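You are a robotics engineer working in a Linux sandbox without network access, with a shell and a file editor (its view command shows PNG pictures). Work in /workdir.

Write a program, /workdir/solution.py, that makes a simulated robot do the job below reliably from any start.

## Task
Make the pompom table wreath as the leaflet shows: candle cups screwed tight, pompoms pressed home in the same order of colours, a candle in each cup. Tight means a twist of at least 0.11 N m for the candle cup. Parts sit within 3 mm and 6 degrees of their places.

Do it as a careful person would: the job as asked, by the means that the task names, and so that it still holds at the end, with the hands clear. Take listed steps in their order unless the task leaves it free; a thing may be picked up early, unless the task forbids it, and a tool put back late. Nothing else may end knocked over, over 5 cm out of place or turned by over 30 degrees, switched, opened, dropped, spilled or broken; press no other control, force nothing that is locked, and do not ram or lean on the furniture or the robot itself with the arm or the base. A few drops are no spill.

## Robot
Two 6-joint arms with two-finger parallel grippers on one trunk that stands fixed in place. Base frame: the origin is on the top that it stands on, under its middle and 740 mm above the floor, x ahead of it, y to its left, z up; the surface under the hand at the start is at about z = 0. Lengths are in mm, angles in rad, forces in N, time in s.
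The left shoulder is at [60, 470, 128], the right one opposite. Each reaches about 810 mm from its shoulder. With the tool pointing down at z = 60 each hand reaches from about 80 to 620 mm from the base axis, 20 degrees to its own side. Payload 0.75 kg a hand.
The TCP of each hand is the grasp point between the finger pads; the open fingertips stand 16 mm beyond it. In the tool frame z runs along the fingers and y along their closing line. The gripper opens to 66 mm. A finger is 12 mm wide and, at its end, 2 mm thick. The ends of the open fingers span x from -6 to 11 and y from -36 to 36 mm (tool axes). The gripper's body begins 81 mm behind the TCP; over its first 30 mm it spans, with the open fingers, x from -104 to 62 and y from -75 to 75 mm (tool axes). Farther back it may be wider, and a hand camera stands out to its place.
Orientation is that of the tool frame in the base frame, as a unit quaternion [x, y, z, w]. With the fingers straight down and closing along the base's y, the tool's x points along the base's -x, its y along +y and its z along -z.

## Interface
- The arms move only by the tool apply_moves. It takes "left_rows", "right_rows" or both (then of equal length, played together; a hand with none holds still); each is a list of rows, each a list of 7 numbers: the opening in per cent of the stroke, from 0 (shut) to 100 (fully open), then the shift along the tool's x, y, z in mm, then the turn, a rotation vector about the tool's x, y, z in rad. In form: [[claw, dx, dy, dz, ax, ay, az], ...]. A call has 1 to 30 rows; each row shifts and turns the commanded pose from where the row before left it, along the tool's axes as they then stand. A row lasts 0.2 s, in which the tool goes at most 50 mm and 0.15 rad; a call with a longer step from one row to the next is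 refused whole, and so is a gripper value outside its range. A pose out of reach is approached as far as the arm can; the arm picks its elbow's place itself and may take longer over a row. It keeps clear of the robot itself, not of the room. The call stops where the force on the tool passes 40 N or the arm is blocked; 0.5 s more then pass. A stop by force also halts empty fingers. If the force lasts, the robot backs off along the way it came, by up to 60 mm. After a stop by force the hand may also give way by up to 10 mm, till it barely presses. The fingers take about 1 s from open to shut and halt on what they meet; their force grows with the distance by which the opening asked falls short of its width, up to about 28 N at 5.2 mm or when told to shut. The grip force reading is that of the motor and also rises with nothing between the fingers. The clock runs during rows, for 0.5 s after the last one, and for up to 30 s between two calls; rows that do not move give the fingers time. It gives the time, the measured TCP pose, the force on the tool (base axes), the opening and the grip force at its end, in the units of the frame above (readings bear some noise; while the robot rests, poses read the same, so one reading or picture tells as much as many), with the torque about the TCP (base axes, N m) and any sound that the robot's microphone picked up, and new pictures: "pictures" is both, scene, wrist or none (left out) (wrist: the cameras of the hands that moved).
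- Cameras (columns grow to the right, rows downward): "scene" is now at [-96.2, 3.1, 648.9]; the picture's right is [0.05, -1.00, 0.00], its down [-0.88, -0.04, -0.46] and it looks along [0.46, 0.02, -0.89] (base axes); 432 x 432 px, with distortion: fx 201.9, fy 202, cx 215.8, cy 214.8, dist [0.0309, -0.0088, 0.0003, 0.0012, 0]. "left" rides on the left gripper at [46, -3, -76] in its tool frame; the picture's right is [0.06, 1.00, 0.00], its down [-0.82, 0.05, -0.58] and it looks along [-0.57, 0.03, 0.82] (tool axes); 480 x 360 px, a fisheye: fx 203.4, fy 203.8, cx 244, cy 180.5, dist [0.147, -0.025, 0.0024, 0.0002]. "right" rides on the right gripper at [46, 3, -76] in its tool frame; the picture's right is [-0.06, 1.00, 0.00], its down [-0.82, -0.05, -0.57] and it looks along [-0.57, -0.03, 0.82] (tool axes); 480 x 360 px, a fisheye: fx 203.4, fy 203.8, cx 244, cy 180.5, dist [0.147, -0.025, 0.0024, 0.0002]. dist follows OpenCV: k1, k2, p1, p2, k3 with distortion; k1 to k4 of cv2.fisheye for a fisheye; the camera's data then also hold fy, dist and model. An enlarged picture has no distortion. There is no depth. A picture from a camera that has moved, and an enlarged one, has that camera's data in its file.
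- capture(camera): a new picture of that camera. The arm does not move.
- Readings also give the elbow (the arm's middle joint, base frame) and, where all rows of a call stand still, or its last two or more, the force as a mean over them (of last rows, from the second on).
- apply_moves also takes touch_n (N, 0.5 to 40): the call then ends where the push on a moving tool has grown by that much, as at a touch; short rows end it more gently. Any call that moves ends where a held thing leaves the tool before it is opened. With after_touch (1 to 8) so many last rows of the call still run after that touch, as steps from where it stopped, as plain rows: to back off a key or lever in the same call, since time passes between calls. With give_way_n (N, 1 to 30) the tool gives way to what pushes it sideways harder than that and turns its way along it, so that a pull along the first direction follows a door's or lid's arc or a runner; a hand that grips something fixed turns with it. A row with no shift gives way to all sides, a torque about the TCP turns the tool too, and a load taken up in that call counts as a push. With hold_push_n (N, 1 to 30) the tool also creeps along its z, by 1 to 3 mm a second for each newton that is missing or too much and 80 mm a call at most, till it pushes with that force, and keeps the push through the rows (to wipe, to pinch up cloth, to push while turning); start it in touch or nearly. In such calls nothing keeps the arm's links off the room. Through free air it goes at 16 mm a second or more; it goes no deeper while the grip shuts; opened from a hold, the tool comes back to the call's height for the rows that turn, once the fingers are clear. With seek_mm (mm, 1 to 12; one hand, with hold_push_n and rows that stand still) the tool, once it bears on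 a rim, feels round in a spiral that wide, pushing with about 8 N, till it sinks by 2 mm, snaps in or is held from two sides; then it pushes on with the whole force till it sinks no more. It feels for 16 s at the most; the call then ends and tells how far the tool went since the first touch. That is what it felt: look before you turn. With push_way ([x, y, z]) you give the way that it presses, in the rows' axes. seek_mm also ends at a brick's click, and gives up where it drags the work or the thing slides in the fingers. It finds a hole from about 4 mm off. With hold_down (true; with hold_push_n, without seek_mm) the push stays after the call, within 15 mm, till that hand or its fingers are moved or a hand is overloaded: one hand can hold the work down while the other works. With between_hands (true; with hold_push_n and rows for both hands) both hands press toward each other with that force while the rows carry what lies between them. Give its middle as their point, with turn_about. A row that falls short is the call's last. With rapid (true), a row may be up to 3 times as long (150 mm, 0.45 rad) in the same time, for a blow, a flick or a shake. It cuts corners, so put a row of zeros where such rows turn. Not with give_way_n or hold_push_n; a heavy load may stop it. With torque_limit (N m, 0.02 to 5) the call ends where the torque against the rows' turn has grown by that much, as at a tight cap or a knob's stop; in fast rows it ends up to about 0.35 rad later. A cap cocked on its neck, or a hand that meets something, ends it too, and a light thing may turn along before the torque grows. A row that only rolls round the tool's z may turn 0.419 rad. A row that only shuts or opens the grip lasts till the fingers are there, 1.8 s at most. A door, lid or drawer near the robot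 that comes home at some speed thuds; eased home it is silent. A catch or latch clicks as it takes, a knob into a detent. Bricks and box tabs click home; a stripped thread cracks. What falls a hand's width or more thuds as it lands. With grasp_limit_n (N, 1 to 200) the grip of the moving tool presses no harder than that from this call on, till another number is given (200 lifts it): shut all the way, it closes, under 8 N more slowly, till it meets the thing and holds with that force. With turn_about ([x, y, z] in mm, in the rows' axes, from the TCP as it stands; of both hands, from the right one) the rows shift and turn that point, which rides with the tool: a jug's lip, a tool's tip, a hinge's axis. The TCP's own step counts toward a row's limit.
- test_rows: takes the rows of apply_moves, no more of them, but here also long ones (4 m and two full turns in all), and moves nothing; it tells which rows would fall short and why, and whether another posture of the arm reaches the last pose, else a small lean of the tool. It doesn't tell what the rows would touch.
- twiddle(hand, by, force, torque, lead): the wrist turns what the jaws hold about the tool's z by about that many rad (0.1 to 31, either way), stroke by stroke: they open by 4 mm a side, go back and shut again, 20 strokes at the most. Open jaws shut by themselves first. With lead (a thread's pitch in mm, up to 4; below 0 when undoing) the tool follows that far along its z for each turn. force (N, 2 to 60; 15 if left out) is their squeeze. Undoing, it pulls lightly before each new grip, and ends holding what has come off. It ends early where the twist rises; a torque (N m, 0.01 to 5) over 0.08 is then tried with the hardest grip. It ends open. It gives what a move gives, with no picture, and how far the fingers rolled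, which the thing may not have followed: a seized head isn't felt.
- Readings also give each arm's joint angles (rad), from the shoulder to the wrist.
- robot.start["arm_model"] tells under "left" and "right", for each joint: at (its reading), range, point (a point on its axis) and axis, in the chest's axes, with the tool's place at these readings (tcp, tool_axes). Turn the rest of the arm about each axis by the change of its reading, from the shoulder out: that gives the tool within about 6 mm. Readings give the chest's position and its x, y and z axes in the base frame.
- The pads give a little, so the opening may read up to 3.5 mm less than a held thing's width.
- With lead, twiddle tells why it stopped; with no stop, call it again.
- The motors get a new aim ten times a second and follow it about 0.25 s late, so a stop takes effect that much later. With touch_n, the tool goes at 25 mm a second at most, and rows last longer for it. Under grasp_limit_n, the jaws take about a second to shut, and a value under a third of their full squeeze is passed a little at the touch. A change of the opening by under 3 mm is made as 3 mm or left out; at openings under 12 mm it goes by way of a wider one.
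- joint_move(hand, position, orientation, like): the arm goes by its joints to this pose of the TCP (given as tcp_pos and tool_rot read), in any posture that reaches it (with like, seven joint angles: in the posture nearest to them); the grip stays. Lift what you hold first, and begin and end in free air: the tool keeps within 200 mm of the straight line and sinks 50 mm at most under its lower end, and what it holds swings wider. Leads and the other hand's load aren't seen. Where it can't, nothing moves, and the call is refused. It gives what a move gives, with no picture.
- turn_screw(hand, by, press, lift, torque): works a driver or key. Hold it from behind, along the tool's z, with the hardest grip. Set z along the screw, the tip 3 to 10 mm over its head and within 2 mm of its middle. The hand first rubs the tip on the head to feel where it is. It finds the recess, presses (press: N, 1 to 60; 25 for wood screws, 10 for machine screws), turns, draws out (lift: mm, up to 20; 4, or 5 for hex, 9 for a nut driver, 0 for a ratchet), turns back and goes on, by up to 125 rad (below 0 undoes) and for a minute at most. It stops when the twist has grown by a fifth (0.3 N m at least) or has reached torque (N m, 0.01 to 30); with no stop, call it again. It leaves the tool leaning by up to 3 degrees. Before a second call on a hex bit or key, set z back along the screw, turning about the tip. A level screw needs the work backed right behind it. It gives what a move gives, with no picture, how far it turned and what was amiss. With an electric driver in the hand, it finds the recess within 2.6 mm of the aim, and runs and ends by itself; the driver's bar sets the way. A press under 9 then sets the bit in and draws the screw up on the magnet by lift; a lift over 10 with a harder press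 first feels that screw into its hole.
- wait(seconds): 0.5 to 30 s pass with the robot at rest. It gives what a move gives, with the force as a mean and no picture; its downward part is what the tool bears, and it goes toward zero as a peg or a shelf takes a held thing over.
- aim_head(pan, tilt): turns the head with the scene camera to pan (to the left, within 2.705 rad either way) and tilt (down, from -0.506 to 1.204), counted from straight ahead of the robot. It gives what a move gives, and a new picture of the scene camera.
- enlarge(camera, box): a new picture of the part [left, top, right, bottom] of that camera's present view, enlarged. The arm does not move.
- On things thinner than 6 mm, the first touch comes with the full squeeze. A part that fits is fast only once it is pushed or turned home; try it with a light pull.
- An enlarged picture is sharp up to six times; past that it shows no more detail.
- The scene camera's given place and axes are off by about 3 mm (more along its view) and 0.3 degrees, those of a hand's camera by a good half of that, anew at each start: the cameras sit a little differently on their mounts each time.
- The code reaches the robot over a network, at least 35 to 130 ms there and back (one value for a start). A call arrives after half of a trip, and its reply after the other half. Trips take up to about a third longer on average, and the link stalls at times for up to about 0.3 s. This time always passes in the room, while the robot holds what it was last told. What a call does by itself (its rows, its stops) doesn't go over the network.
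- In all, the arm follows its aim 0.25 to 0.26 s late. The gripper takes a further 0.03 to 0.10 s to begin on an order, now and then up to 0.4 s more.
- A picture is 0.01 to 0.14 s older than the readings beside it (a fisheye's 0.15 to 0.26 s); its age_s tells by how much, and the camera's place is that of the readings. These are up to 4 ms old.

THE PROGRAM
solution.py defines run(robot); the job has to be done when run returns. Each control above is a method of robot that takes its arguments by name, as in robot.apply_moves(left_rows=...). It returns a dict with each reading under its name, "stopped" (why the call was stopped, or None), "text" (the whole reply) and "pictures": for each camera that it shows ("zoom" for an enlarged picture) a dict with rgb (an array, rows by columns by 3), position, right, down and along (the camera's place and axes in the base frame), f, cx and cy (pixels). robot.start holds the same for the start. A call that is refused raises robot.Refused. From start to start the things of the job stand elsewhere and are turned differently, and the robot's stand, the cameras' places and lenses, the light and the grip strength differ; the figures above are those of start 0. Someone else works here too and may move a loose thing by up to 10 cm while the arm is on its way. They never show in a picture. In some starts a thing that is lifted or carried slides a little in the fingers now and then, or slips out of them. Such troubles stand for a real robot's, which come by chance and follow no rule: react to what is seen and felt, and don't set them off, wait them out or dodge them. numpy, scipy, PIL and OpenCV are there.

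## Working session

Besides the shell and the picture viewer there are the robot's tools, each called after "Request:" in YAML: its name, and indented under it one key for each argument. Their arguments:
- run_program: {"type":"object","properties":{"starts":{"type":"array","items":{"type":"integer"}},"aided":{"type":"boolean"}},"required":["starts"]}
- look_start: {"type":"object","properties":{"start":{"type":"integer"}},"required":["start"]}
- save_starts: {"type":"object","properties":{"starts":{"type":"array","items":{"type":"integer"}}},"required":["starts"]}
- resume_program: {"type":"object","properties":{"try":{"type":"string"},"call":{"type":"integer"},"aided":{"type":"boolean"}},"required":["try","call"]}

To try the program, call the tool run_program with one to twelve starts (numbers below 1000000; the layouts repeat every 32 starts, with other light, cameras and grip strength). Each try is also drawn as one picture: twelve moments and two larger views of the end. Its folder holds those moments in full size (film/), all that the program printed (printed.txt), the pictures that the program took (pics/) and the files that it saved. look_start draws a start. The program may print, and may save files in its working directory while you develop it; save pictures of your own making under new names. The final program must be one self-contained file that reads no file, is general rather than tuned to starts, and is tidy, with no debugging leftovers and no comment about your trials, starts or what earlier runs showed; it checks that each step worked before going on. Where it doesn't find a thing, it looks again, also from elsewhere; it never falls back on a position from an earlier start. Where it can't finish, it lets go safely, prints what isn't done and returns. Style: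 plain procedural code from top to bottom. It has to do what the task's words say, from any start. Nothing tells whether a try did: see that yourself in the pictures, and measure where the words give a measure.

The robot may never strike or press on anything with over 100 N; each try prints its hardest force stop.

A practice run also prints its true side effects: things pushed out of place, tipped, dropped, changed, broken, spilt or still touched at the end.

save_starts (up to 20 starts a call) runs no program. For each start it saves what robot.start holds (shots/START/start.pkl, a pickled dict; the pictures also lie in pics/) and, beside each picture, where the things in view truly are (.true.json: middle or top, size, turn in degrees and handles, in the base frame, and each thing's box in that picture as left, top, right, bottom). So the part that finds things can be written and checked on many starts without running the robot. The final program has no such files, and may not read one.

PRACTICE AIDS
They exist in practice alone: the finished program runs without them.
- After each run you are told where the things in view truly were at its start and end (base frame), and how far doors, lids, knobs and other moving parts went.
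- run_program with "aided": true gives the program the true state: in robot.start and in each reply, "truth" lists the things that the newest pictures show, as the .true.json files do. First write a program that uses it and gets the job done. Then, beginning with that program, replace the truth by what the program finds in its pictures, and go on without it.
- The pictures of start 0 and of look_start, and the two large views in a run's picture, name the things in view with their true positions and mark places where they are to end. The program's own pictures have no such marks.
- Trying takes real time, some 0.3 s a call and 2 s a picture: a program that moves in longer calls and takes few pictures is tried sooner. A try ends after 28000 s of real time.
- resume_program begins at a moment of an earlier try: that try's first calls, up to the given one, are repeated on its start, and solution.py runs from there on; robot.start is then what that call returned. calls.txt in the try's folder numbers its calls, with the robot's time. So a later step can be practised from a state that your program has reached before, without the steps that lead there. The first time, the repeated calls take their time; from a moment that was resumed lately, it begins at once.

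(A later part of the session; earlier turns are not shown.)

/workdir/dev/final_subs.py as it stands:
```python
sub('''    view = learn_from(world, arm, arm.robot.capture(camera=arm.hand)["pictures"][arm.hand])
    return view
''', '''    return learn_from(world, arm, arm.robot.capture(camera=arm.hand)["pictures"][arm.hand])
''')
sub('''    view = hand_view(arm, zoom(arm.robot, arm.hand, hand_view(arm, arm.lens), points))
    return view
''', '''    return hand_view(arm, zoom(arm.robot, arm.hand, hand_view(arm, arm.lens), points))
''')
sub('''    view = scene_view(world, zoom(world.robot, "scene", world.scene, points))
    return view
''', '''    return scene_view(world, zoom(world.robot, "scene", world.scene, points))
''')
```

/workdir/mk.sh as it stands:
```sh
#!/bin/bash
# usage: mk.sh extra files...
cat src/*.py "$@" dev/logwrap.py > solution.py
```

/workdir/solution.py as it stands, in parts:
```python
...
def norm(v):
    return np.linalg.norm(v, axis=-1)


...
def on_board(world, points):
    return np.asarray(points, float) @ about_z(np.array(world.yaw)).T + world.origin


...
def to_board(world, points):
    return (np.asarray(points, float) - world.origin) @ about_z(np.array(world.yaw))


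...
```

Request:
run_program:
  starts: [1019,27,59,91,123,155]
  aided: true

```text
start 1019: the program ran to its end; ended at 218 s after 155 calls; force stops 0; side effects: none; picture: runs/026_start1019/film.png
truly, at the start (base frame, mm): battery candle middle [294.0, 385.0, 72.0], turned -90.0 degrees; battery candle middle [394.0, 385.0, 72.0], turned -90.0 degrees; battery candle middle [294.0, -345.0, 72.0], turned -90.0 degrees; battery candle middle [394.0, -345.0, 72.0], turned -90.0 degrees; candle cup middle [364.0, 444.0, 25.0], turned -164.0 degrees; candle cup middle [504.0, 225.0, 25.0], turned -90.0 degrees; candle cup middle [504.0, -185.0, 25.0], turned -90.0 degrees; candle cup middle [603.0, -234.0, 16.0], turned 90.0 degrees; wreath pompom middle [271.0, 332.0, 35.0], turned 85.0 degrees; wreath pompom middle [423.0, -401.0, 31.0], turned 95.0 degrees; wreath pompom middle [263.0, 186.0, 30.0], turned -28.0 degrees; wreath pompom middle [344.0, -185.0, 42.0], turned -90.0 degrees; wreath pompom middle [419.0, 225.0, 42.0], turned -90.0 degrees; wreath pompom middle [272.0, -519.0, 18.0], turned 121.0 degrees; wreath pompom middle [551.0, 293.0, 31.0], turned 14.0 degrees; wreath pompom middle [269.0, -185.0, 42.0], turned -90.0 degrees
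truly, at the end (base frame, mm): battery candle middle [294.0, 385.0, 72.0], turned -90.0 degrees; battery candle middle [394.0, 385.0, 72.0], turned -90.0 degrees; battery candle middle [294.0, -345.0, 72.0], turned -90.0 degrees; battery candle middle [394.0, -345.0, 72.0], turned -90.0 degrees; candle cup middle [364.0, 444.0, 25.0], turned -164.0 degrees; candle cup middle [504.0, 225.0, 25.0], turned -90.0 degrees; candle cup middle [504.0, -185.0, 25.0], turned -90.0 degrees; candle cup middle [603.0, -234.0, 16.0], turned 90.0 degrees; wreath pompom middle [271.0, 332.0, 35.0], turned 85.0 degrees; wreath pompom middle [423.0, -401.0, 31.0], turned 95.0 degrees; wreath pompom middle [263.0, 186.0, 30.0], turned -28.0 degrees; wreath pompom middle [344.0, -185.0, 42.0], turned -90.0 degrees; wreath pompom middle [384.0, 138.0, 46.0], turned -116.0 degrees; wreath pompom middle [272.0, -519.0, 18.0], turned 121.0 degrees; wreath pompom middle [118.0, 257.0, 18.0], turned 72.0 degrees; wreath pompom middle [266.0, 20.0, 46.0], turned -95.0 degrees
The wreath is done.
2

start 27: the program ran to its end; ended at 226 s after 159 calls; force stops 0; side effects: none; picture: runs/026_start27/film.png
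truly, at the start (base frame, mm): battery candle middle [294.0, 385.0, 72.0], turned -90.0 degrees; battery candle middle [394.0, 385.0, 72.0], turned -90.0 degrees; battery candle middle [294.0, -345.0, 72.0], turned -90.0 degrees; battery candle middle [394.0, -345.0, 72.0], turned -90.0 degrees; candle cup middle [364.0, 444.0, 25.0], turned -164.0 degrees; candle cup middle [504.0, 225.0, 25.0], turned -90.0 degrees; candle cup middle [504.0, -185.0, 25.0], turned -90.0 degrees; candle cup middle [603.0, -234.0, 16.0], turned 90.0 degrees; wreath pompom middle [271.0, 332.0, 35.0], turned 85.0 degrees; wreath pompom middle [423.0, -401.0, 31.0], turned 95.0 degrees; wreath pompom middle [263.0, 186.0, 30.0], turned -28.0 degrees; wreath pompom middle [344.0, -185.0, 42.0], turned -90.0 degrees; wreath pompom middle [419.0, 225.0, 42.0], turned -90.0 degrees; wreath pompom middle [272.0, -519.0, 18.0], turned 121.0 degrees; wreath pompom middle [551.0, 293.0, 31.0], turned 14.0 degrees; wreath pompom middle [269.0, -185.0, 42.0], turned -90.0 degrees
truly, at the end (base frame, mm): battery candle middle [294.0, 385.0, 72.0], turned -90.0 degrees; battery candle middle [394.0, 385.0, 72.0], turned -90.0 degrees; battery candle middle [294.0, -345.0, 72.0], turned -90.0 degrees; battery candle middle [394.0, -345.0, 72.0], turned -90.0 degrees; candle cup middle [364.0, 444.0, 25.0], turned -164.0 degrees; candle cup middle [504.0, 225.0, 25.0], turned -90.0 degrees; candle cup middle [504.0, -185.0, 25.0], turned -90.0 degrees; candle cup middle [603.0, -234.0, 16.0], turned 90.0 degrees; wreath pompom middle [271.0, 332.0, 35.0], turned 85.0 degrees; wreath pompom middle [423.0, -401.0, 31.0], turned 95.0 degrees; wreath pompom middle [263.0, 186.0, 30.0], turned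 -28.0 degrees; wreath pompom middle [344.0, -185.0, 42.0], turned -90.0 degrees; wreath pompom middle [419.0, 225.0, 42.0], turned -90.0 degrees; wreath pompom middle [272.0, -519.0, 18.0], turned 121.0 degrees; wreath pompom middle [384.0, 138.0, 46.0], turned 80.0 degrees; wreath pompom middle [266.0, 20.0, 46.0], turned -154.0 degrees
The wreath is done.
2

start 59: the program ran to its end; ended at 193 s after 138 calls; force stops 0; side effects: none; picture: runs/026_start59/film.png
truly, at the start (base frame, mm): battery candle middle [294.0, 385.0, 72.0], turned -90.0 degrees; battery candle middle [394.0, 385.0, 72.0], turned -90.0 degrees; battery candle middle [294.0, -345.0, 72.0], turned -90.0 degrees; battery candle middle [394.0, -345.0, 72.0], turned -90.0 degrees; candle cup middle [364.0, 444.0, 25.0], turned -164.0 degrees; candle cup middle [504.0, 225.0, 25.0], turned -90.0 degrees; candle cup middle [504.0, -185.0, 25.0], turned -90.0 degrees; candle cup middle [603.0, -234.0, 16.0], turned 90.0 degrees; wreath pompom middle [271.0, 332.0, 35.0], turned 85.0 degrees; wreath pompom middle [423.0, -401.0, 31.0], turned 95.0 degrees; wreath pompom middle [263.0, 186.0, 30.0], turned -28.0 degrees; wreath pompom middle [344.0, -185.0, 42.0], turned -90.0 degrees; wreath pompom middle [419.0, 225.0, 42.0], turned -90.0 degrees; wreath pompom middle [272.0, -519.0, 18.0], turned 121.0 degrees; wreath pompom middle [551.0, 293.0, 31.0], turned 14.0 degrees; wreath pompom middle [269.0, -185.0, 42.0], turned -90.0 degrees
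truly, at the end (base frame, mm): battery candle middle [294.0, 385.0, 72.0], turned -90.0 degrees; battery candle middle [394.0, 385.0, 72.0], turned -90.0 degrees; battery candle middle [294.0, -345.0, 72.0], turned -90.0 degrees; battery candle middle [394.0, -345.0, 72.0], turned -90.0 degrees; candle cup middle [364.0, 444.0, 25.0], turned -164.0 degrees; candle cup middle [504.0, 225.0, 25.0], turned -90.0 degrees; candle cup middle [504.0, -185.0, 25.0], turned -90.0 degrees; candle cup middle [603.0, -234.0, 16.0], turned 90.0 degrees; wreath pompom middle [271.0, 332.0, 35.0], turned 85.0 degrees; wreath pompom middle [423.0, -401.0, 31.0], turned 95.0 degrees; wreath pompom middle [263.0, 186.0, 30.0], turned -28.0 degrees; wreath pompom middle [344.0, -185.0, 42.0], turned -90.0 degrees; wreath pompom middle [384.0, 138.0, 46.0], turned -11.0 degrees; wreath pompom middle [272.0, -519.0, 18.0], turned 121.0 degrees; wreath pompom middle [491.0, 300.0, 27.0], turned 139.0 degrees; wreath pompom middle [266.0, 20.0, 46.0], turned -96.0 degrees
The wreath is done.
2

start 91: the program ran to its end; ended at 240 s after 165 calls; force stops 0; side effects: none; picture: runs/026_start91/film.png
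truly, at the start (base frame, mm): battery candle middle [294.0, 385.0, 72.0], turned -90.0 degrees; battery candle middle [394.0, 385.0, 72.0], turned -90.0 degrees; battery candle middle [294.0, -345.0, 72.0], turned -90.0 degrees; battery candle middle [394.0, -345.0, 72.0], turned -90.0 degrees; candle cup middle [364.0, 444.0, 25.0], turned -164.0 degrees; candle cup middle [504.0, 225.0, 25.0], turned -90.0 degrees; candle cup middle [504.0, -185.0, 25.0], turned -90.0 degrees; candle cup middle [603.0, -234.0, 16.0], turned 90.0 degrees; wreath pompom middle [271.0, 332.0, 35.0], turned 85.0 degrees; wreath pompom middle [423.0, -401.0, 31.0], turned 95.0 degrees; wreath pompom middle [263.0, 186.0, 30.0], turned -28.0 degrees; wreath pompom middle [344.0, -185.0, 42.0], turned -90.0 degrees; wreath pompom middle [419.0, 225.0, 42.0], turned -90.0 degrees; wreath pompom middle [272.0, -519.0, 18.0], turned 121.0 degrees; wreath pompom middle [551.0, 293.0, 31.0], turned 14.0 degrees; wreath pompom middle [269.0, -185.0, 42.0], turned -90.0 degrees
truly, at the end (base frame, mm): battery candle middle [294.0, 385.0, 72.0], turned -90.0 degrees; battery candle middle [394.0, 385.0, 72.0], turned -90.0 degrees; battery candle middle [294.0, -345.0, 72.0], turned -90.0 degrees; battery candle middle [394.0, -345.0, 72.0], turned -90.0 degrees; candle cup middle [364.0, 444.0, 25.0], turned -164.0 degrees; candle cup middle [504.0, 225.0, 25.0], turned -90.0 degrees; candle cup middle [504.0, -185.0, 25.0], turned -90.0 degrees; candle cup middle [603.0, -234.0, 16.0], turned 90.0 degrees; wreath pompom middle [271.0, 332.0, 35.0], turned 85.0 degrees; wreath pompom middle [423.0, -401.0, 31.0], turned 95.0 degrees; wreath pompom middle [263.0, 186.0, 30.0], turned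 -28.0 degrees; wreath pompom middle [344.0, -185.0, 42.0], turned -90.0 degrees; wreath pompom middle [384.0, 138.0, 46.0], turned 170.0 degrees; wreath pompom middle [272.0, -519.0, 18.0], turned 121.0 degrees; wreath pompom middle [124.0, 265.0, 18.0], turned 67.0 degrees; wreath pompom middle [266.0, 20.0, 46.0], turned -96.0 degrees
The wreath is done.
2

start 123: the program ran to its end; ended at 234 s after 155 calls; force stops 0; side effects: none; picture: runs/026_start123/film.png
truly, at the start (base frame, mm): battery candle middle [294.0, 385.0, 72.0], turned -90.0 degrees; battery candle middle [394.0, 385.0, 72.0], turned -90.0 degrees; battery candle middle [294.0, -345.0, 72.0], turned -90.0 degrees; battery candle middle [394.0, -345.0, 72.0], turned -90.0 degrees; candle cup middle [364.0, 444.0, 25.0], turned -164.0 degrees; candle cup middle [504.0, 225.0, 25.0], turned -90.0 degrees; candle cup middle [504.0, -185.0, 25.0], turned -90.0 degrees; candle cup middle [603.0, -234.0, 16.0], turned 90.0 degrees; wreath pompom middle [271.0, 332.0, 35.0], turned 85.0 degrees; wreath pompom middle [423.0, -401.0, 31.0], turned 95.0 degrees; wreath pompom middle [263.0, 186.0, 30.0], turned -28.0 degrees; wreath pompom middle [344.0, -185.0, 42.0], turned -90.0 degrees; wreath pompom middle [419.0, 225.0, 42.0], turned -90.0 degrees; wreath pompom middle [272.0, -519.0, 18.0], turned 121.0 degrees; wreath pompom middle [551.0, 293.0, 31.0], turned 14.0 degrees; wreath pompom middle [269.0, -185.0, 42.0], turned -90.0 degrees
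truly, at the end (base frame, mm): battery candle middle [294.0, 385.0, 72.0], turned -90.0 degrees; battery candle middle [394.0, 385.0, 72.0], turned -90.0 degrees; battery candle middle [294.0, -345.0, 72.0], turned -90.0 degrees; battery candle middle [394.0, -345.0, 72.0], turned -90.0 degrees; candle cup middle [364.0, 444.0, 25.0], turned -164.0 degrees; candle cup middle [504.0, 225.0, 25.0], turned -90.0 degrees; candle cup middle [504.0, -185.0, 25.0], turned -90.0 degrees; candle cup middle [603.0, -234.0, 16.0], turned 90.0 degrees; wreath pompom middle [271.0, 332.0, 35.0], turned 85.0 degrees; wreath pompom middle [423.0, -401.0, 31.0], turned 95.0 degrees; wreath pompom middle [263.0, 186.0, 30.0], turned -28.0 degrees; wreath pompom middle [344.0, -185.0, 42.0], turned -90.0 degrees; wreath pompom middle [383.0, 139.0, 46.0], turned -109.0 degrees; wreath pompom middle [272.0, -519.0, 18.0], turned 121.0 degrees; wreath pompom middle [103.0, 253.0, 18.0], turned 131.0 degrees; wreath pompom middle [266.0, 20.0, 46.0], turned -96.0 degrees
The wreath is done.
2

start 155: the program ran to its end; ended at 234 s after 157 calls; force stops 0; side effects: none; picture: runs/026_start155/film.png
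truly, at the start (base frame, mm): battery candle middle [294.0, 385.0, 72.0], turned -90.0 degrees; battery candle middle [394.0, 385.0, 72.0], turned -90.0 degrees; battery candle middle [294.0, -345.0, 72.0], turned -90.0 degrees; battery candle middle [394.0, -345.0, 72.0], turned -90.0 degrees; candle cup middle [364.0, 444.0, 25.0], turned -164.0 degrees; candle cup middle [504.0, 225.0, 25.0], turned -90.0 degrees; candle cup middle [504.0, -185.0, 25.0], turned -90.0 degrees; candle cup middle [603.0, -234.0, 16.0], turned 90.0 degrees; wreath pompom middle [271.0, 332.0, 35.0], turned 85.0 degrees; wreath pompom middle [423.0, -401.0, 31.0], turned 95.0 degrees; wreath pompom middle [263.0, 186.0, 30.0], turned -28.0 degrees; wreath pompom middle [344.0, -185.0, 42.0], turned -90.0 degrees; wreath pompom middle [419.0, 225.0, 42.0], turned -90.0 degrees; wreath pompom middle [272.0, -519.0, 18.0], turned 121.0 degrees; wreath pompom middle [551.0, 293.0, 31.0], turned 14.0 degrees; wreath pompom middle [269.0, -185.0, 42.0], turned -90.0 degrees
truly, at the end (base frame, mm): battery candle middle [294.0, 385.0, 72.0], turned -90.0 degrees; battery candle middle [394.0, 385.0, 72.0], turned -90.0 degrees; battery candle middle [294.0, -345.0, 72.0], turned -90.0 degrees; battery candle middle [394.0, -345.0, 72.0], turned -90.0 degrees; candle cup middle [364.0, 444.0, 25.0], turned -164.0 degrees; candle cup middle [504.0, 225.0, 25.0], turned -90.0 degrees; candle cup middle [504.0, -185.0, 25.0], turned -90.0 degrees; candle cup middle [603.0, -234.0, 16.0], turned 90.0 degrees; wreath pompom middle [271.0, 332.0, 35.0], turned 85.0 degrees; wreath pompom middle [423.0, -401.0, 31.0], turned 95.0 degrees; wreath pompom middle [263.0, 186.0, 30.0], turned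 -28.0 degrees; wreath pompom middle [344.0, -185.0, 42.0], turned -90.0 degrees; wreath pompom middle [419.0, 225.0, 42.0], turned -90.0 degrees; wreath pompom middle [272.0, -519.0, 18.0], turned 121.0 degrees; wreath pompom middle [384.0, 138.0, 46.0], turned 44.0 degrees; wreath pompom middle [266.0, 20.0, 46.0], turned -88.0 degrees
The wreath is done.
2
```

```bash
cd /workdir && for d in runs/026_*; do echo $d; grep -h "DRAW\|nipped\|drawn\|PICK\|TROUBLE\|REST\|FASTENED" $d/dbg.txt | cut -c1-170 | tail -n +3; done
```

```text
runs/026_start1019
[82] DRAW red(168.3,264.2,30.4 T86/99 c2.0) [-39.02, 8.81, 0.0] 0.045 [0.3, 0.0, -0.96] [0.0, 1.0, 0.0]
[91] nipped 43.1 [0.61, 1.53, 0.9]
[92] drawn 43.1 [1.46, 0.24, 2.49]
[108] PICK left red(132.9,271.7,30.2 T76/107 c1.9) 2.644 48.0 -0.389 0.0
[112] PICK left red(133.4,271.8,30.4 T89/122 c1.9) 8.497 96.0 0.199 0.0
[121] REST 1.421 red(-259.7,232.4,22.0 T68/141 c0.0)
[126] PICK left red(34.7,205.3,50.1 c2.0) 1.291 32.0 0.0 0.0
[154] FASTENED red 4 True 215.2
runs/026_start123
[84] DRAW red(168.7,264.2,30.2 T89/102 c2.0) [-39.02, 8.81, 0.0] 0.045 [0.3, 0.0, -0.96] [0.0, 1.0, 0.0]
[91] nipped 43.3 [-0.69, 0.24, -0.6]
[92] drawn 43.3 [1.36, 1.38, 0.73]
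[108] PICK left red(133.7,271.8,30.2 T76/107 c1.9) 2.757 48.0 -0.389 0.0
[112] PICK left red(133.9,272.4,30.2 T89/122 c1.9) 8.505 96.0 0.199 0.0
[121] REST 1.42 red(-266.9,233.7,22.0 T68/141 c0.0)
[126] PICK left red(34.6,205.4,50.1 c2.0) 1.331 32.0 0.0 0.0
[154] FASTENED red 4 True 230.8
runs/026_start155
[83] DRAW red(168.5,264.2,30.4 T86/99 c2.0) [-39.02, 8.81, 0.0] 0.045 [0.3, 0.0, -0.96] [0.0, 1.0, 0.0]
[91] nipped 44.0 [0.97, -0.2, -0.09]
[92] drawn 44.0 [2.37, -0.45, 4.18]
[108] PICK left red(150.3,279.8,30.4 T63/120 c2.0) 5.625 56.0 0.389 0.0
[120] REST 0.897 red(-257.5,227.2,22.0 T68/106 c0.0)
[125] PICK left red(-257.5,227.2,22.0 T68/106 c1.0) 1.186 32.0 0.0 0.0
[156] FASTENED red 4 True 230.6
runs/026_start27
[83] DRAW red(168.5,264.4,30.2 T86/99 c2.0) [-39.02, 8.81, 0.0] 0.045 [0.3, 0.0, -0.96] [0.0, 1.0, 0.0]
[92] nipped 42.9 [0.74, 1.48, 0.75]
[93] drawn 42.9 [1.79, 0.7, 2.93]
[109] PICK left red(135.2,271.9,30.4 T76/107 c1.9) 2.816 48.0 -0.389 0.0
[113] PICK left red(135.8,271.8,30.2 T92/125 c1.9) 8.432 88.0 0.199 0.0
[123] REST 0.981 red(-260.1,226.3,22.0 T68/106 c0.0)
[128] PICK left red(-260.1,226.3,22.0 T68/106 c1.0) 1.238 32.0 0.0 0.0
[158] FASTENED red 4 True 222.8
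runs/026_start59
[82] DRAW red(168.7,264.4,30.2 T86/99 c2.0) [-39.02, 8.81, 0.0] 0.045 [0.3, 0.0, -0.96] [0.0, 1.0, 0.0]
[91] nipped 43.8 [-1.41, 0.45, -1.43]
[92] drawn 43.8 [1.95, 1.15, 4.16]
[108] PICK left red(35.0,205.1,49.7 c2.0) 0.259 32.0 0.0 0.0
[137] FASTENED red 4 True 189.7
runs/026_start91
[87] DRAW red(168.6,264.4,30.4 T86/99 c2.0) [-39.02, 8.81, 0.0] 0.045 [0.3, 0.0, -0.96] [0.0, 1.0, 0.0]
[95] nipped 43.5 [0.39, 0.58, 0.2]
[96] drawn 43.5 [0.85, 2.3, 3.28]
[112] PICK left red(132.0,274.1,30.3 T78/110 c1.9) 3.178 48.0 -0.389 0.0
[116] PICK left red(133.0,274.8,30.4 T89/122 c1.9) 8.486 96.0 0.199 0.0
[125] REST 1.428 red(-260.6,231.7,22.0 T68/141 c0.0)
[130] PICK left red(34.9,205.3,50.0 c2.0) 1.306 32.0 0.0 0.0
[164] FASTENED red 4 True 236.5
```

```bash
cd /workdir && cat > dev/mode_wall.py <<'EOF'
DEV_CAP = 2500
def DEV_TODO(f, key):
    return [("red", 4)]
_choose = choose_pick
def choose_pick(world, things, place, arms):
    near = [t for t in things if t.kind == "red" and norm(to_board(world, t.centre)[:2] - [165, 275]) < 90]
    if len(things) > 1 and near:
        things = near
    return _choose(world, things, place, arms)
_draw, _circle = draw_out, circle_points
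def draw_out(world, thing):
    global circle_points
    if world.draws == 0:
        def circle_points(c, a, r, n):
            if r == 40.0 and n == 24:
                return np.array([on_board(world, [180.5, to_board(world, c)[1] + 25 * (int(abs(c[0]) * 1000) % 3), c[2]])])
            return _circle(c, a, r, n)
    try:
        return _draw(world, thing)
    finally:
        circle_points = _circle
EOF
./mk.sh dev/mode_wall.py && python -c "import ast;ast.parse(open('solution.py').read())"
```

```text
(no output)
```

Request:
run_program:
  starts: [27,59,91,123,155]
  aided: true

```text
start 27: the program ran to its end; ended at 177 s after 130 calls; force stops 0; side effects: none; picture: runs/027_start27/film.png
truly, at the start (base frame, mm): battery candle middle [294.0, 385.0, 72.0], turned -90.0 degrees; battery candle middle [394.0, 385.0, 72.0], turned -90.0 degrees; battery candle middle [294.0, -345.0, 72.0], turned -90.0 degrees; battery candle middle [394.0, -345.0, 72.0], turned -90.0 degrees; candle cup middle [364.0, 444.0, 25.0], turned -164.0 degrees; candle cup middle [504.0, 225.0, 25.0], turned -90.0 degrees; candle cup middle [504.0, -185.0, 25.0], turned -90.0 degrees; candle cup middle [603.0, -234.0, 16.0], turned 90.0 degrees; wreath pompom middle [271.0, 332.0, 35.0], turned 85.0 degrees; wreath pompom middle [423.0, -401.0, 31.0], turned 95.0 degrees; wreath pompom middle [263.0, 186.0, 30.0], turned -28.0 degrees; wreath pompom middle [344.0, -185.0, 42.0], turned -90.0 degrees; wreath pompom middle [419.0, 225.0, 42.0], turned -90.0 degrees; wreath pompom middle [272.0, -519.0, 18.0], turned 121.0 degrees; wreath pompom middle [551.0, 293.0, 31.0], turned 14.0 degrees; wreath pompom middle [269.0, -185.0, 42.0], turned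 -90.0 degrees
truly, at the end (base frame, mm): battery candle middle [294.0, 385.0, 72.0], turned -90.0 degrees; battery candle middle [394.0, 385.0, 72.0], turned -90.0 degrees; battery candle middle [294.0, -345.0, 72.0], turned -90.0 degrees; battery candle middle [394.0, -345.0, 72.0], turned -90.0 degrees; candle cup middle [364.0, 444.0, 25.0], turned -164.0 degrees; candle cup middle [504.0, 225.0, 25.0], turned -90.0 degrees; candle cup middle [504.0, -185.0, 25.0], turned -90.0 degrees; candle cup middle [603.0, -234.0, 16.0], turned 90.0 degrees; wreath pompom middle [271.0, 332.0, 35.0], turned 85.0 degrees; wreath pompom middle [423.0, -401.0, 31.0], turned 95.0 degrees; wreath pompom middle [263.0, 186.0, 30.0], turned -28.0 degrees; wreath pompom middle [344.0, -185.0, 42.0], turned -90.0 degrees; wreath pompom middle [419.0, 225.0, 42.0], turned -90.0 degrees; wreath pompom middle [272.0, -519.0, 18.0], turned 121.0 degrees; wreath pompom middle [384.0, 138.0, 46.0], turned 160.0 degrees; wreath pompom middle [269.0, -185.0, 42.0], turned -90.0 degrees
The wreath is done.
1

start 59: the program ran to its end; ended at 221 s after 152 calls; force stops 0; side effects: none; picture: runs/027_start59/film.png
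truly, at the start (base frame, mm): battery candle middle [294.0, 385.0, 72.0], turned -90.0 degrees; battery candle middle [394.0, 385.0, 72.0], turned -90.0 degrees; battery candle middle [294.0, -345.0, 72.0], turned -90.0 degrees; battery candle middle [394.0, -345.0, 72.0], turned -90.0 degrees; candle cup middle [364.0, 444.0, 25.0], turned -164.0 degrees; candle cup middle [504.0, 225.0, 25.0], turned -90.0 degrees; candle cup middle [504.0, -185.0, 25.0], turned -90.0 degrees; candle cup middle [603.0, -234.0, 16.0], turned 90.0 degrees; wreath pompom middle [271.0, 332.0, 35.0], turned 85.0 degrees; wreath pompom middle [423.0, -401.0, 31.0], turned 95.0 degrees; wreath pompom middle [263.0, 186.0, 30.0], turned -28.0 degrees; wreath pompom middle [344.0, -185.0, 42.0], turned -90.0 degrees; wreath pompom middle [419.0, 225.0, 42.0], turned -90.0 degrees; wreath pompom middle [272.0, -519.0, 18.0], turned 121.0 degrees; wreath pompom middle [551.0, 293.0, 31.0], turned 14.0 degrees; wreath pompom middle [269.0, -185.0, 42.0], turned -90.0 degrees
truly, at the end (base frame, mm): battery candle middle [294.0, 385.0, 72.0], turned -90.0 degrees; battery candle middle [394.0, 385.0, 72.0], turned -90.0 degrees; battery candle middle [294.0, -345.0, 72.0], turned -90.0 degrees; battery candle middle [394.0, -345.0, 72.0], turned -90.0 degrees; candle cup middle [364.0, 444.0, 25.0], turned -164.0 degrees; candle cup middle [504.0, 225.0, 25.0], turned -90.0 degrees; candle cup middle [504.0, -185.0, 25.0], turned -90.0 degrees; candle cup middle [603.0, -234.0, 16.0], turned 90.0 degrees; wreath pompom middle [271.0, 332.0, 35.0], turned 85.0 degrees; wreath pompom middle [423.0, -401.0, 31.0], turned 95.0 degrees; wreath pompom middle [263.0, 186.0, 30.0], turned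 -28.0 degrees; wreath pompom middle [344.0, -185.0, 42.0], turned -90.0 degrees; wreath pompom middle [384.0, 138.0, 46.0], turned -97.0 degrees; wreath pompom middle [272.0, -519.0, 18.0], turned 121.0 degrees; wreath pompom middle [117.0, 252.0, 18.0], turned 100.0 degrees; wreath pompom middle [269.0, -185.0, 42.0], turned -90.0 degrees
The wreath is done.
1

start 91: the program ran to its end; ended at 214 s after 150 calls; force stops 0; side effects: none; picture: runs/027_start91/film.png
truly, at the start (base frame, mm): battery candle middle [294.0, 385.0, 72.0], turned -90.0 degrees; battery candle middle [394.0, 385.0, 72.0], turned -90.0 degrees; battery candle middle [294.0, -345.0, 72.0], turned -90.0 degrees; battery candle middle [394.0, -345.0, 72.0], turned -90.0 degrees; candle cup middle [364.0, 444.0, 25.0], turned -164.0 degrees; candle cup middle [504.0, 225.0, 25.0], turned -90.0 degrees; candle cup middle [504.0, -185.0, 25.0], turned -90.0 degrees; candle cup middle [603.0, -234.0, 16.0], turned 90.0 degrees; wreath pompom middle [271.0, 332.0, 35.0], turned 85.0 degrees; wreath pompom middle [423.0, -401.0, 31.0], turned 95.0 degrees; wreath pompom middle [263.0, 186.0, 30.0], turned -28.0 degrees; wreath pompom middle [344.0, -185.0, 42.0], turned -90.0 degrees; wreath pompom middle [419.0, 225.0, 42.0], turned -90.0 degrees; wreath pompom middle [272.0, -519.0, 18.0], turned 121.0 degrees; wreath pompom middle [551.0, 293.0, 31.0], turned 14.0 degrees; wreath pompom middle [269.0, -185.0, 42.0], turned -90.0 degrees
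truly, at the end (base frame, mm): battery candle middle [294.0, 385.0, 72.0], turned -90.0 degrees; battery candle middle [394.0, 385.0, 72.0], turned -90.0 degrees; battery candle middle [294.0, -345.0, 72.0], turned -90.0 degrees; battery candle middle [394.0, -345.0, 72.0], turned -90.0 degrees; candle cup middle [364.0, 444.0, 25.0], turned -164.0 degrees; candle cup middle [504.0, 225.0, 25.0], turned -90.0 degrees; candle cup middle [504.0, -185.0, 25.0], turned -90.0 degrees; candle cup middle [603.0, -234.0, 16.0], turned 90.0 degrees; wreath pompom middle [271.0, 332.0, 35.0], turned 85.0 degrees; wreath pompom middle [423.0, -401.0, 31.0], turned 95.0 degrees; wreath pompom middle [263.0, 186.0, 30.0], turned -28.0 degrees; wreath pompom middle [344.0, -185.0, 42.0], turned -90.0 degrees; wreath pompom middle [419.0, 225.0, 42.0], turned -90.0 degrees; wreath pompom middle [272.0, -519.0, 18.0], turned 121.0 degrees; wreath pompom middle [384.0, 138.0, 46.0], turned 45.0 degrees; wreath pompom middle [269.0, -185.0, 42.0], turned -90.0 degrees
The wreath is done.
1

start 123: the program ran to its end; ended at 226 s after 152 calls; force stops 0; side effects: none; picture: runs/027_start123/film.png
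truly, at the start (base frame, mm): battery candle middle [294.0, 385.0, 72.0], turned -90.0 degrees; battery candle middle [394.0, 385.0, 72.0], turned -90.0 degrees; battery candle middle [294.0, -345.0, 72.0], turned -90.0 degrees; battery candle middle [394.0, -345.0, 72.0], turned -90.0 degrees; candle cup middle [364.0, 444.0, 25.0], turned -164.0 degrees; candle cup middle [504.0, 225.0, 25.0], turned -90.0 degrees; candle cup middle [504.0, -185.0, 25.0], turned -90.0 degrees; candle cup middle [603.0, -234.0, 16.0], turned 90.0 degrees; wreath pompom middle [271.0, 332.0, 35.0], turned 85.0 degrees; wreath pompom middle [423.0, -401.0, 31.0], turned 95.0 degrees; wreath pompom middle [263.0, 186.0, 30.0], turned -28.0 degrees; wreath pompom middle [344.0, -185.0, 42.0], turned -90.0 degrees; wreath pompom middle [419.0, 225.0, 42.0], turned -90.0 degrees; wreath pompom middle [272.0, -519.0, 18.0], turned 121.0 degrees; wreath pompom middle [551.0, 293.0, 31.0], turned 14.0 degrees; wreath pompom middle [269.0, -185.0, 42.0], turned -90.0 degrees
truly, at the end (base frame, mm): battery candle middle [294.0, 385.0, 72.0], turned -90.0 degrees; battery candle middle [394.0, 385.0, 72.0], turned -90.0 degrees; battery candle middle [294.0, -345.0, 72.0], turned -90.0 degrees; battery candle middle [394.0, -345.0, 72.0], turned -90.0 degrees; candle cup middle [364.0, 444.0, 25.0], turned -164.0 degrees; candle cup middle [504.0, 225.0, 25.0], turned -90.0 degrees; candle cup middle [504.0, -185.0, 25.0], turned -90.0 degrees; candle cup middle [603.0, -234.0, 16.0], turned 90.0 degrees; wreath pompom middle [271.0, 332.0, 35.0], turned 85.0 degrees; wreath pompom middle [423.0, -401.0, 31.0], turned 95.0 degrees; wreath pompom middle [263.0, 186.0, 30.0], turned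 -28.0 degrees; wreath pompom middle [344.0, -185.0, 42.0], turned -90.0 degrees; wreath pompom middle [383.0, 139.0, 46.0], turned 169.0 degrees; wreath pompom middle [272.0, -519.0, 18.0], turned 121.0 degrees; wreath pompom middle [116.0, 260.0, 18.0], turned 70.0 degrees; wreath pompom middle [269.0, -185.0, 42.0], turned -90.0 degrees
The wreath is done.
1

start 155: the program ran to its end; ended at 228 s after 158 calls; force stops 0; side effects: none; picture: runs/027_start155/film.png
truly, at the start (base frame, mm): battery candle middle [294.0, 385.0, 72.0], turned -90.0 degrees; battery candle middle [394.0, 385.0, 72.0], turned -90.0 degrees; battery candle middle [294.0, -345.0, 72.0], turned -90.0 degrees; battery candle middle [394.0, -345.0, 72.0], turned -90.0 degrees; candle cup middle [364.0, 444.0, 25.0], turned -164.0 degrees; candle cup middle [504.0, 225.0, 25.0], turned -90.0 degrees; candle cup middle [504.0, -185.0, 25.0], turned -90.0 degrees; candle cup middle [603.0, -234.0, 16.0], turned 90.0 degrees; wreath pompom middle [271.0, 332.0, 35.0], turned 85.0 degrees; wreath pompom middle [423.0, -401.0, 31.0], turned 95.0 degrees; wreath pompom middle [263.0, 186.0, 30.0], turned -28.0 degrees; wreath pompom middle [344.0, -185.0, 42.0], turned -90.0 degrees; wreath pompom middle [419.0, 225.0, 42.0], turned -90.0 degrees; wreath pompom middle [272.0, -519.0, 18.0], turned 121.0 degrees; wreath pompom middle [551.0, 293.0, 31.0], turned 14.0 degrees; wreath pompom middle [269.0, -185.0, 42.0], turned -90.0 degrees
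truly, at the end (base frame, mm): battery candle middle [294.0, 385.0, 72.0], turned -90.0 degrees; battery candle middle [394.0, 385.0, 72.0], turned -90.0 degrees; battery candle middle [294.0, -345.0, 72.0], turned -90.0 degrees; battery candle middle [394.0, -345.0, 72.0], turned -90.0 degrees; candle cup middle [364.0, 444.0, 25.0], turned -164.0 degrees; candle cup middle [504.0, 225.0, 25.0], turned -90.0 degrees; candle cup middle [504.0, -185.0, 25.0], turned -90.0 degrees; candle cup middle [603.0, -234.0, 16.0], turned 90.0 degrees; wreath pompom middle [271.0, 332.0, 35.0], turned 85.0 degrees; wreath pompom middle [423.0, -401.0, 31.0], turned 95.0 degrees; wreath pompom middle [263.0, 186.0, 30.0], turned -28.0 degrees; wreath pompom middle [344.0, -185.0, 42.0], turned -90.0 degrees; wreath pompom middle [419.0, 225.0, 42.0], turned -90.0 degrees; wreath pompom middle [272.0, -519.0, 18.0], turned 121.0 degrees; wreath pompom middle [384.0, 138.0, 46.0], turned 85.0 degrees; wreath pompom middle [269.0, -185.0, 42.0], turned -90.0 degrees
The wreath is done.
1
```

```bash
cd /workdir && for d in runs/027_*; do echo $d; grep -h "DRAW\|nipped\|drawn\|PICK\|TROUBLE\|REST\|FASTENED" $d/dbg.txt | cut -c1-150; done
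```

```text
runs/027_start123
[52] DRAW red(168.6,264.1,30.4 T89/102 c2.0) [11.92, 25.0, 0.0] 1.644 [0.56, 0.0, -0.83] [0.0, 1.0, 0.0]
[61] nipped 41.7 [0.01, 1.07, -1.56]
[62] drawn 41.7 [-2.61, 0.19, 0.4]
[78] DRAW red(181.5,286.1,30.2 T71/109 c1.9) [-39.97, -1.59, 0.0] 2.058 [0.56, 0.0, -0.83] [0.0, 1.0, 0.0]
[86] nipped 40.6 [0.36, 0.81, -1.69]
[87] drawn 40.6 [0.45, 0.08, 2.27]
[103] PICK left red(140.7,282.9,30.3 T69/106 c1.9) 3.408 48.0 -0.389 0.0
[107] PICK left red(141.9,284.4,30.2 T95/135 c1.9) 8.866 96.0 0.199 0.0
[116] REST 1.424 red(-266.9,233.7,22.0 T68/141 c0.0)
[121] PICK left red(34.7,205.7,48.2 c2.0) 1.325 32.0 0.0 0.0
[151] FASTENED red 4 True 222.1
runs/027_start155
[52] DRAW red(168.7,264.3,30.2 T86/99 c2.0) [11.86, 49.99, 0.0] 1.749 [0.56, 0.0, -0.83] [0.0, 1.0, 0.0]
[61] nipped 41.7 [0.88, 0.53, 0.77]
[62] drawn 41.7 [-0.12, -1.74, 3.52]
[78] DRAW red(182.5,308.7,30.3 T95/135 c1.9) [-39.97, -1.59, 0.0] 2.647 [0.56, 0.0, -0.83] [0.0, 1.0, 0.0]
[85] nipped 40.3 [1.06, 0.17, -0.25]
[86] drawn 40.3 [-0.55, 1.26, 3.21]
[102] PICK left red(133.9,299.9,30.2 T74/112 c1.9) 3.913 48.0 -0.389 0.0
[106] PICK left red(133.9,300.3,30.1 T93/132 c1.9) 8.484 96.0 0.0 0.0
[118] REST 1.083 red(-257.5,227.2,22.0 T68/106 c0.0)
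[123] PICK left red(-257.5,227.2,22.0 T68/106 c1.0) 1.23 32.0 0.0 0.0
[157] FASTENED red 4 True 224.7
runs/027_start27
[52] DRAW red(168.5,264.3,30.2 T86/99 c2.0) [11.96, 25.03, 0.0] 1.663 [0.56, 0.0, -0.83] [0.0, 1.0, 0.0]
[59] nipped 42.9 [0.4, -0.22, -1.44]
[60] drawn 42.9 [-2.21, 0.48, 0.45]
[76] DRAW red(177.5,290.1,30.3 T71/121 c2.0) [-39.97, -1.59, 0.0] 0.984 [0.3, -0.01, -0.96] [-0.02, -1.0, 0.0]
[84] nipped 41.8 [-1.32, 1.97, -1.86]
[85] drawn 41.8 [3.2, 1.37, 1.45]
[101] PICK left red(144.1,288.8,30.3 T72/129 c2.0) 6.885 72.0 0.389 0.0
[129] FASTENED red 4 True 173.5
runs/027_start59
[52] DRAW red(168.6,264.4,30.2 T86/99 c2.0) [11.86, -0.09, 0.0] 1.505 [0.56, 0.0, -0.83] [0.0, 1.0, 0.0]
[59] nipped 42.9 [0.09, -1.1, -0.89]
[60] drawn 42.4 [-2.98, 0.22, -0.68]
[76] DRAW red(180.5,260.6,30.4 T76/107 c1.9) [-39.97, -1.59, 0.0] 2.313 [0.3, -0.01, -0.96] [-0.02, -1.0, 0.0]
[85] nipped 40.3 [-0.92, 0.54, -2.09]
[86] drawn 40.3 [1.25, 0.84, 2.72]
[102] PICK left red(143.4,259.1,30.3 T69/106 c1.9) 3.112 40.0 -0.389 0.0
[106] PICK left red(143.8,259.1,30.1 T90/129 c1.9) 9.258 112.0 0.199 0.0
[115] REST 1.8 red(-258.6,231.7,22.0 T68/141 c0.0)
[121] PICK left red(34.1,207.2,50.5 c2.0) 1.461 32.0 0.0 0.0
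[151] FASTENED red 4 True 217.8
runs/027_start91
[52] DRAW red(168.6,264.5,30.4 T86/99 c2.0) [11.82, 25.03, 0.0] 1.668 [0.56, 0.0, -0.83] [0.0, 1.0, 0.0]
[60] nipped 42.8 [0.75, 0.4, -1.18]
[61] drawn 42.8 [-2.51, -0.1, 3.27]
[77] DRAW red(178.9,288.8,30.4 T71/121 c2.0) [-39.97, -1.59, 0.0] 1.231 [0.3, -0.01, -0.96] [-0.02, -1.0, 0.0]
[86] nipped 41.0 [0.73, -0.54, -0.28]
[87] drawn 40.8 [0.58, -0.41, 3.89]
[103] PICK left red(139.0,286.1,30.2 T92/145 c2.0) 7.544 96.0 0.199 0.0
[114] REST 0.6 red(-260.6,231.7,22.0 T68/106 c0.0)
[119] PICK left red(-260.6,231.7,22.0 T68/106 c1.0) 1.053 32.0 0.0 0.0
[149] FASTENED red 4 True 210.6
```

```bash
cd /workdir && python dev/mkfinal.py && cp solution.py final_v3.py && wc -l solution.py && grep -n "dbg\|keep(\|dev_\|truth\|open(" solution.py | head; diff final_v2.py final_v3.py | head -80
```

```text
attrs never read set()
2113 lines; longer than 120: 0 max 120
2112 solution.py
1672a1673,1708
> def headroom(world, spots, things):
>     """The free room at a finger's height over these spots."""
>     return room_gap(world, spots * [1, 1, 0] + 70 * UP, things)
> 
> 
> def cornered(world, thing):
>     return thing.kind in COLOURS and headroom(world, thing.centre, []) < BALL + 12
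> 
> 
> def draw_out(world, thing):
>     """Nip a pompom above its peg, wherever that points, and draw it into the open; tells whether a hand gets there."""
>     arm = take_turn(world, "left" if thing.centre[1] > 0 else "right")
>     others = [other for other in all_things(world) if other is not thing]
>     goals = circle_points(thing.centre, UP, 40.0, 24)
>     goal = goals[np.argmax(headroom(world, goals, others) + 3 * np.minimum(room_gap(world, goals, others), BALL))]
>     frames = tool_frame(np.arange(0, 6.2, 0.13)[:, None], [-0.6, -0.3, 0.0, 0.3, 0.6]).reshape(-1, 3, 3)
>     nip, opening, planned = np.array([2.5, 0.0, 12.0]), OPENING[thing.kind], thing.centre
>     costs, world.least_gap = 1 + frames[:, 2, 2], -2.5
>     for spot in (planned, goal):
>         costs = pose_costs(world, arm, frames, spot - frames @ nip, costs, opening, 65, others, len(frames))
>     if not np.isfinite(costs.min()):
>         return False
>     frame = frames[costs.argmin()]
>     arm.claw, world.draws = claw_for(opening), world.draws + 1
>     travel(world, arm, frame, planned - frame @ nip + 65 * UP)
>     centre = look_again(world, arm, thing).centre
>     if norm(centre - planned) < 12:
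>         go_straight(arm, frame, centre - frame @ nip + 4 * UP, 0.2)
>         close_in(arm, frame, centre - frame @ nip, nip, 1.5)
>         set_claw(arm, 0)
>         go_straight(arm, frame, goal - frame @ nip + 2 * UP, 0.15)
>         let_go(arm, 60)
>         world.upset = True
>     return True
> 
> 
1674c1710
<     """Pick up a part of this kind, or first a thing that is on the brink or in the way."""
---
>     """Pick up a part of this kind, or first a thing that is on the brink or in the way; a cornered one is freed."""
1683a1720,1722
>         hard = plan is None or world.least_gap < 0 or failures_at(world, plan.thing)
>         if hard and world.draws < 6 and any(draw_out(world, thing) for thing in things if cornered(world, thing)):
>             return
2065c2104,2105
<                             placed={}, done=set(), failures=[], sweeps=0, least_gap=0.0, ready=False, upset=False)
---
>                             placed={}, done=set(), failures=[], sweeps=0, draws=0, least_gap=0.0, ready=False,
>                             upset=False)
```

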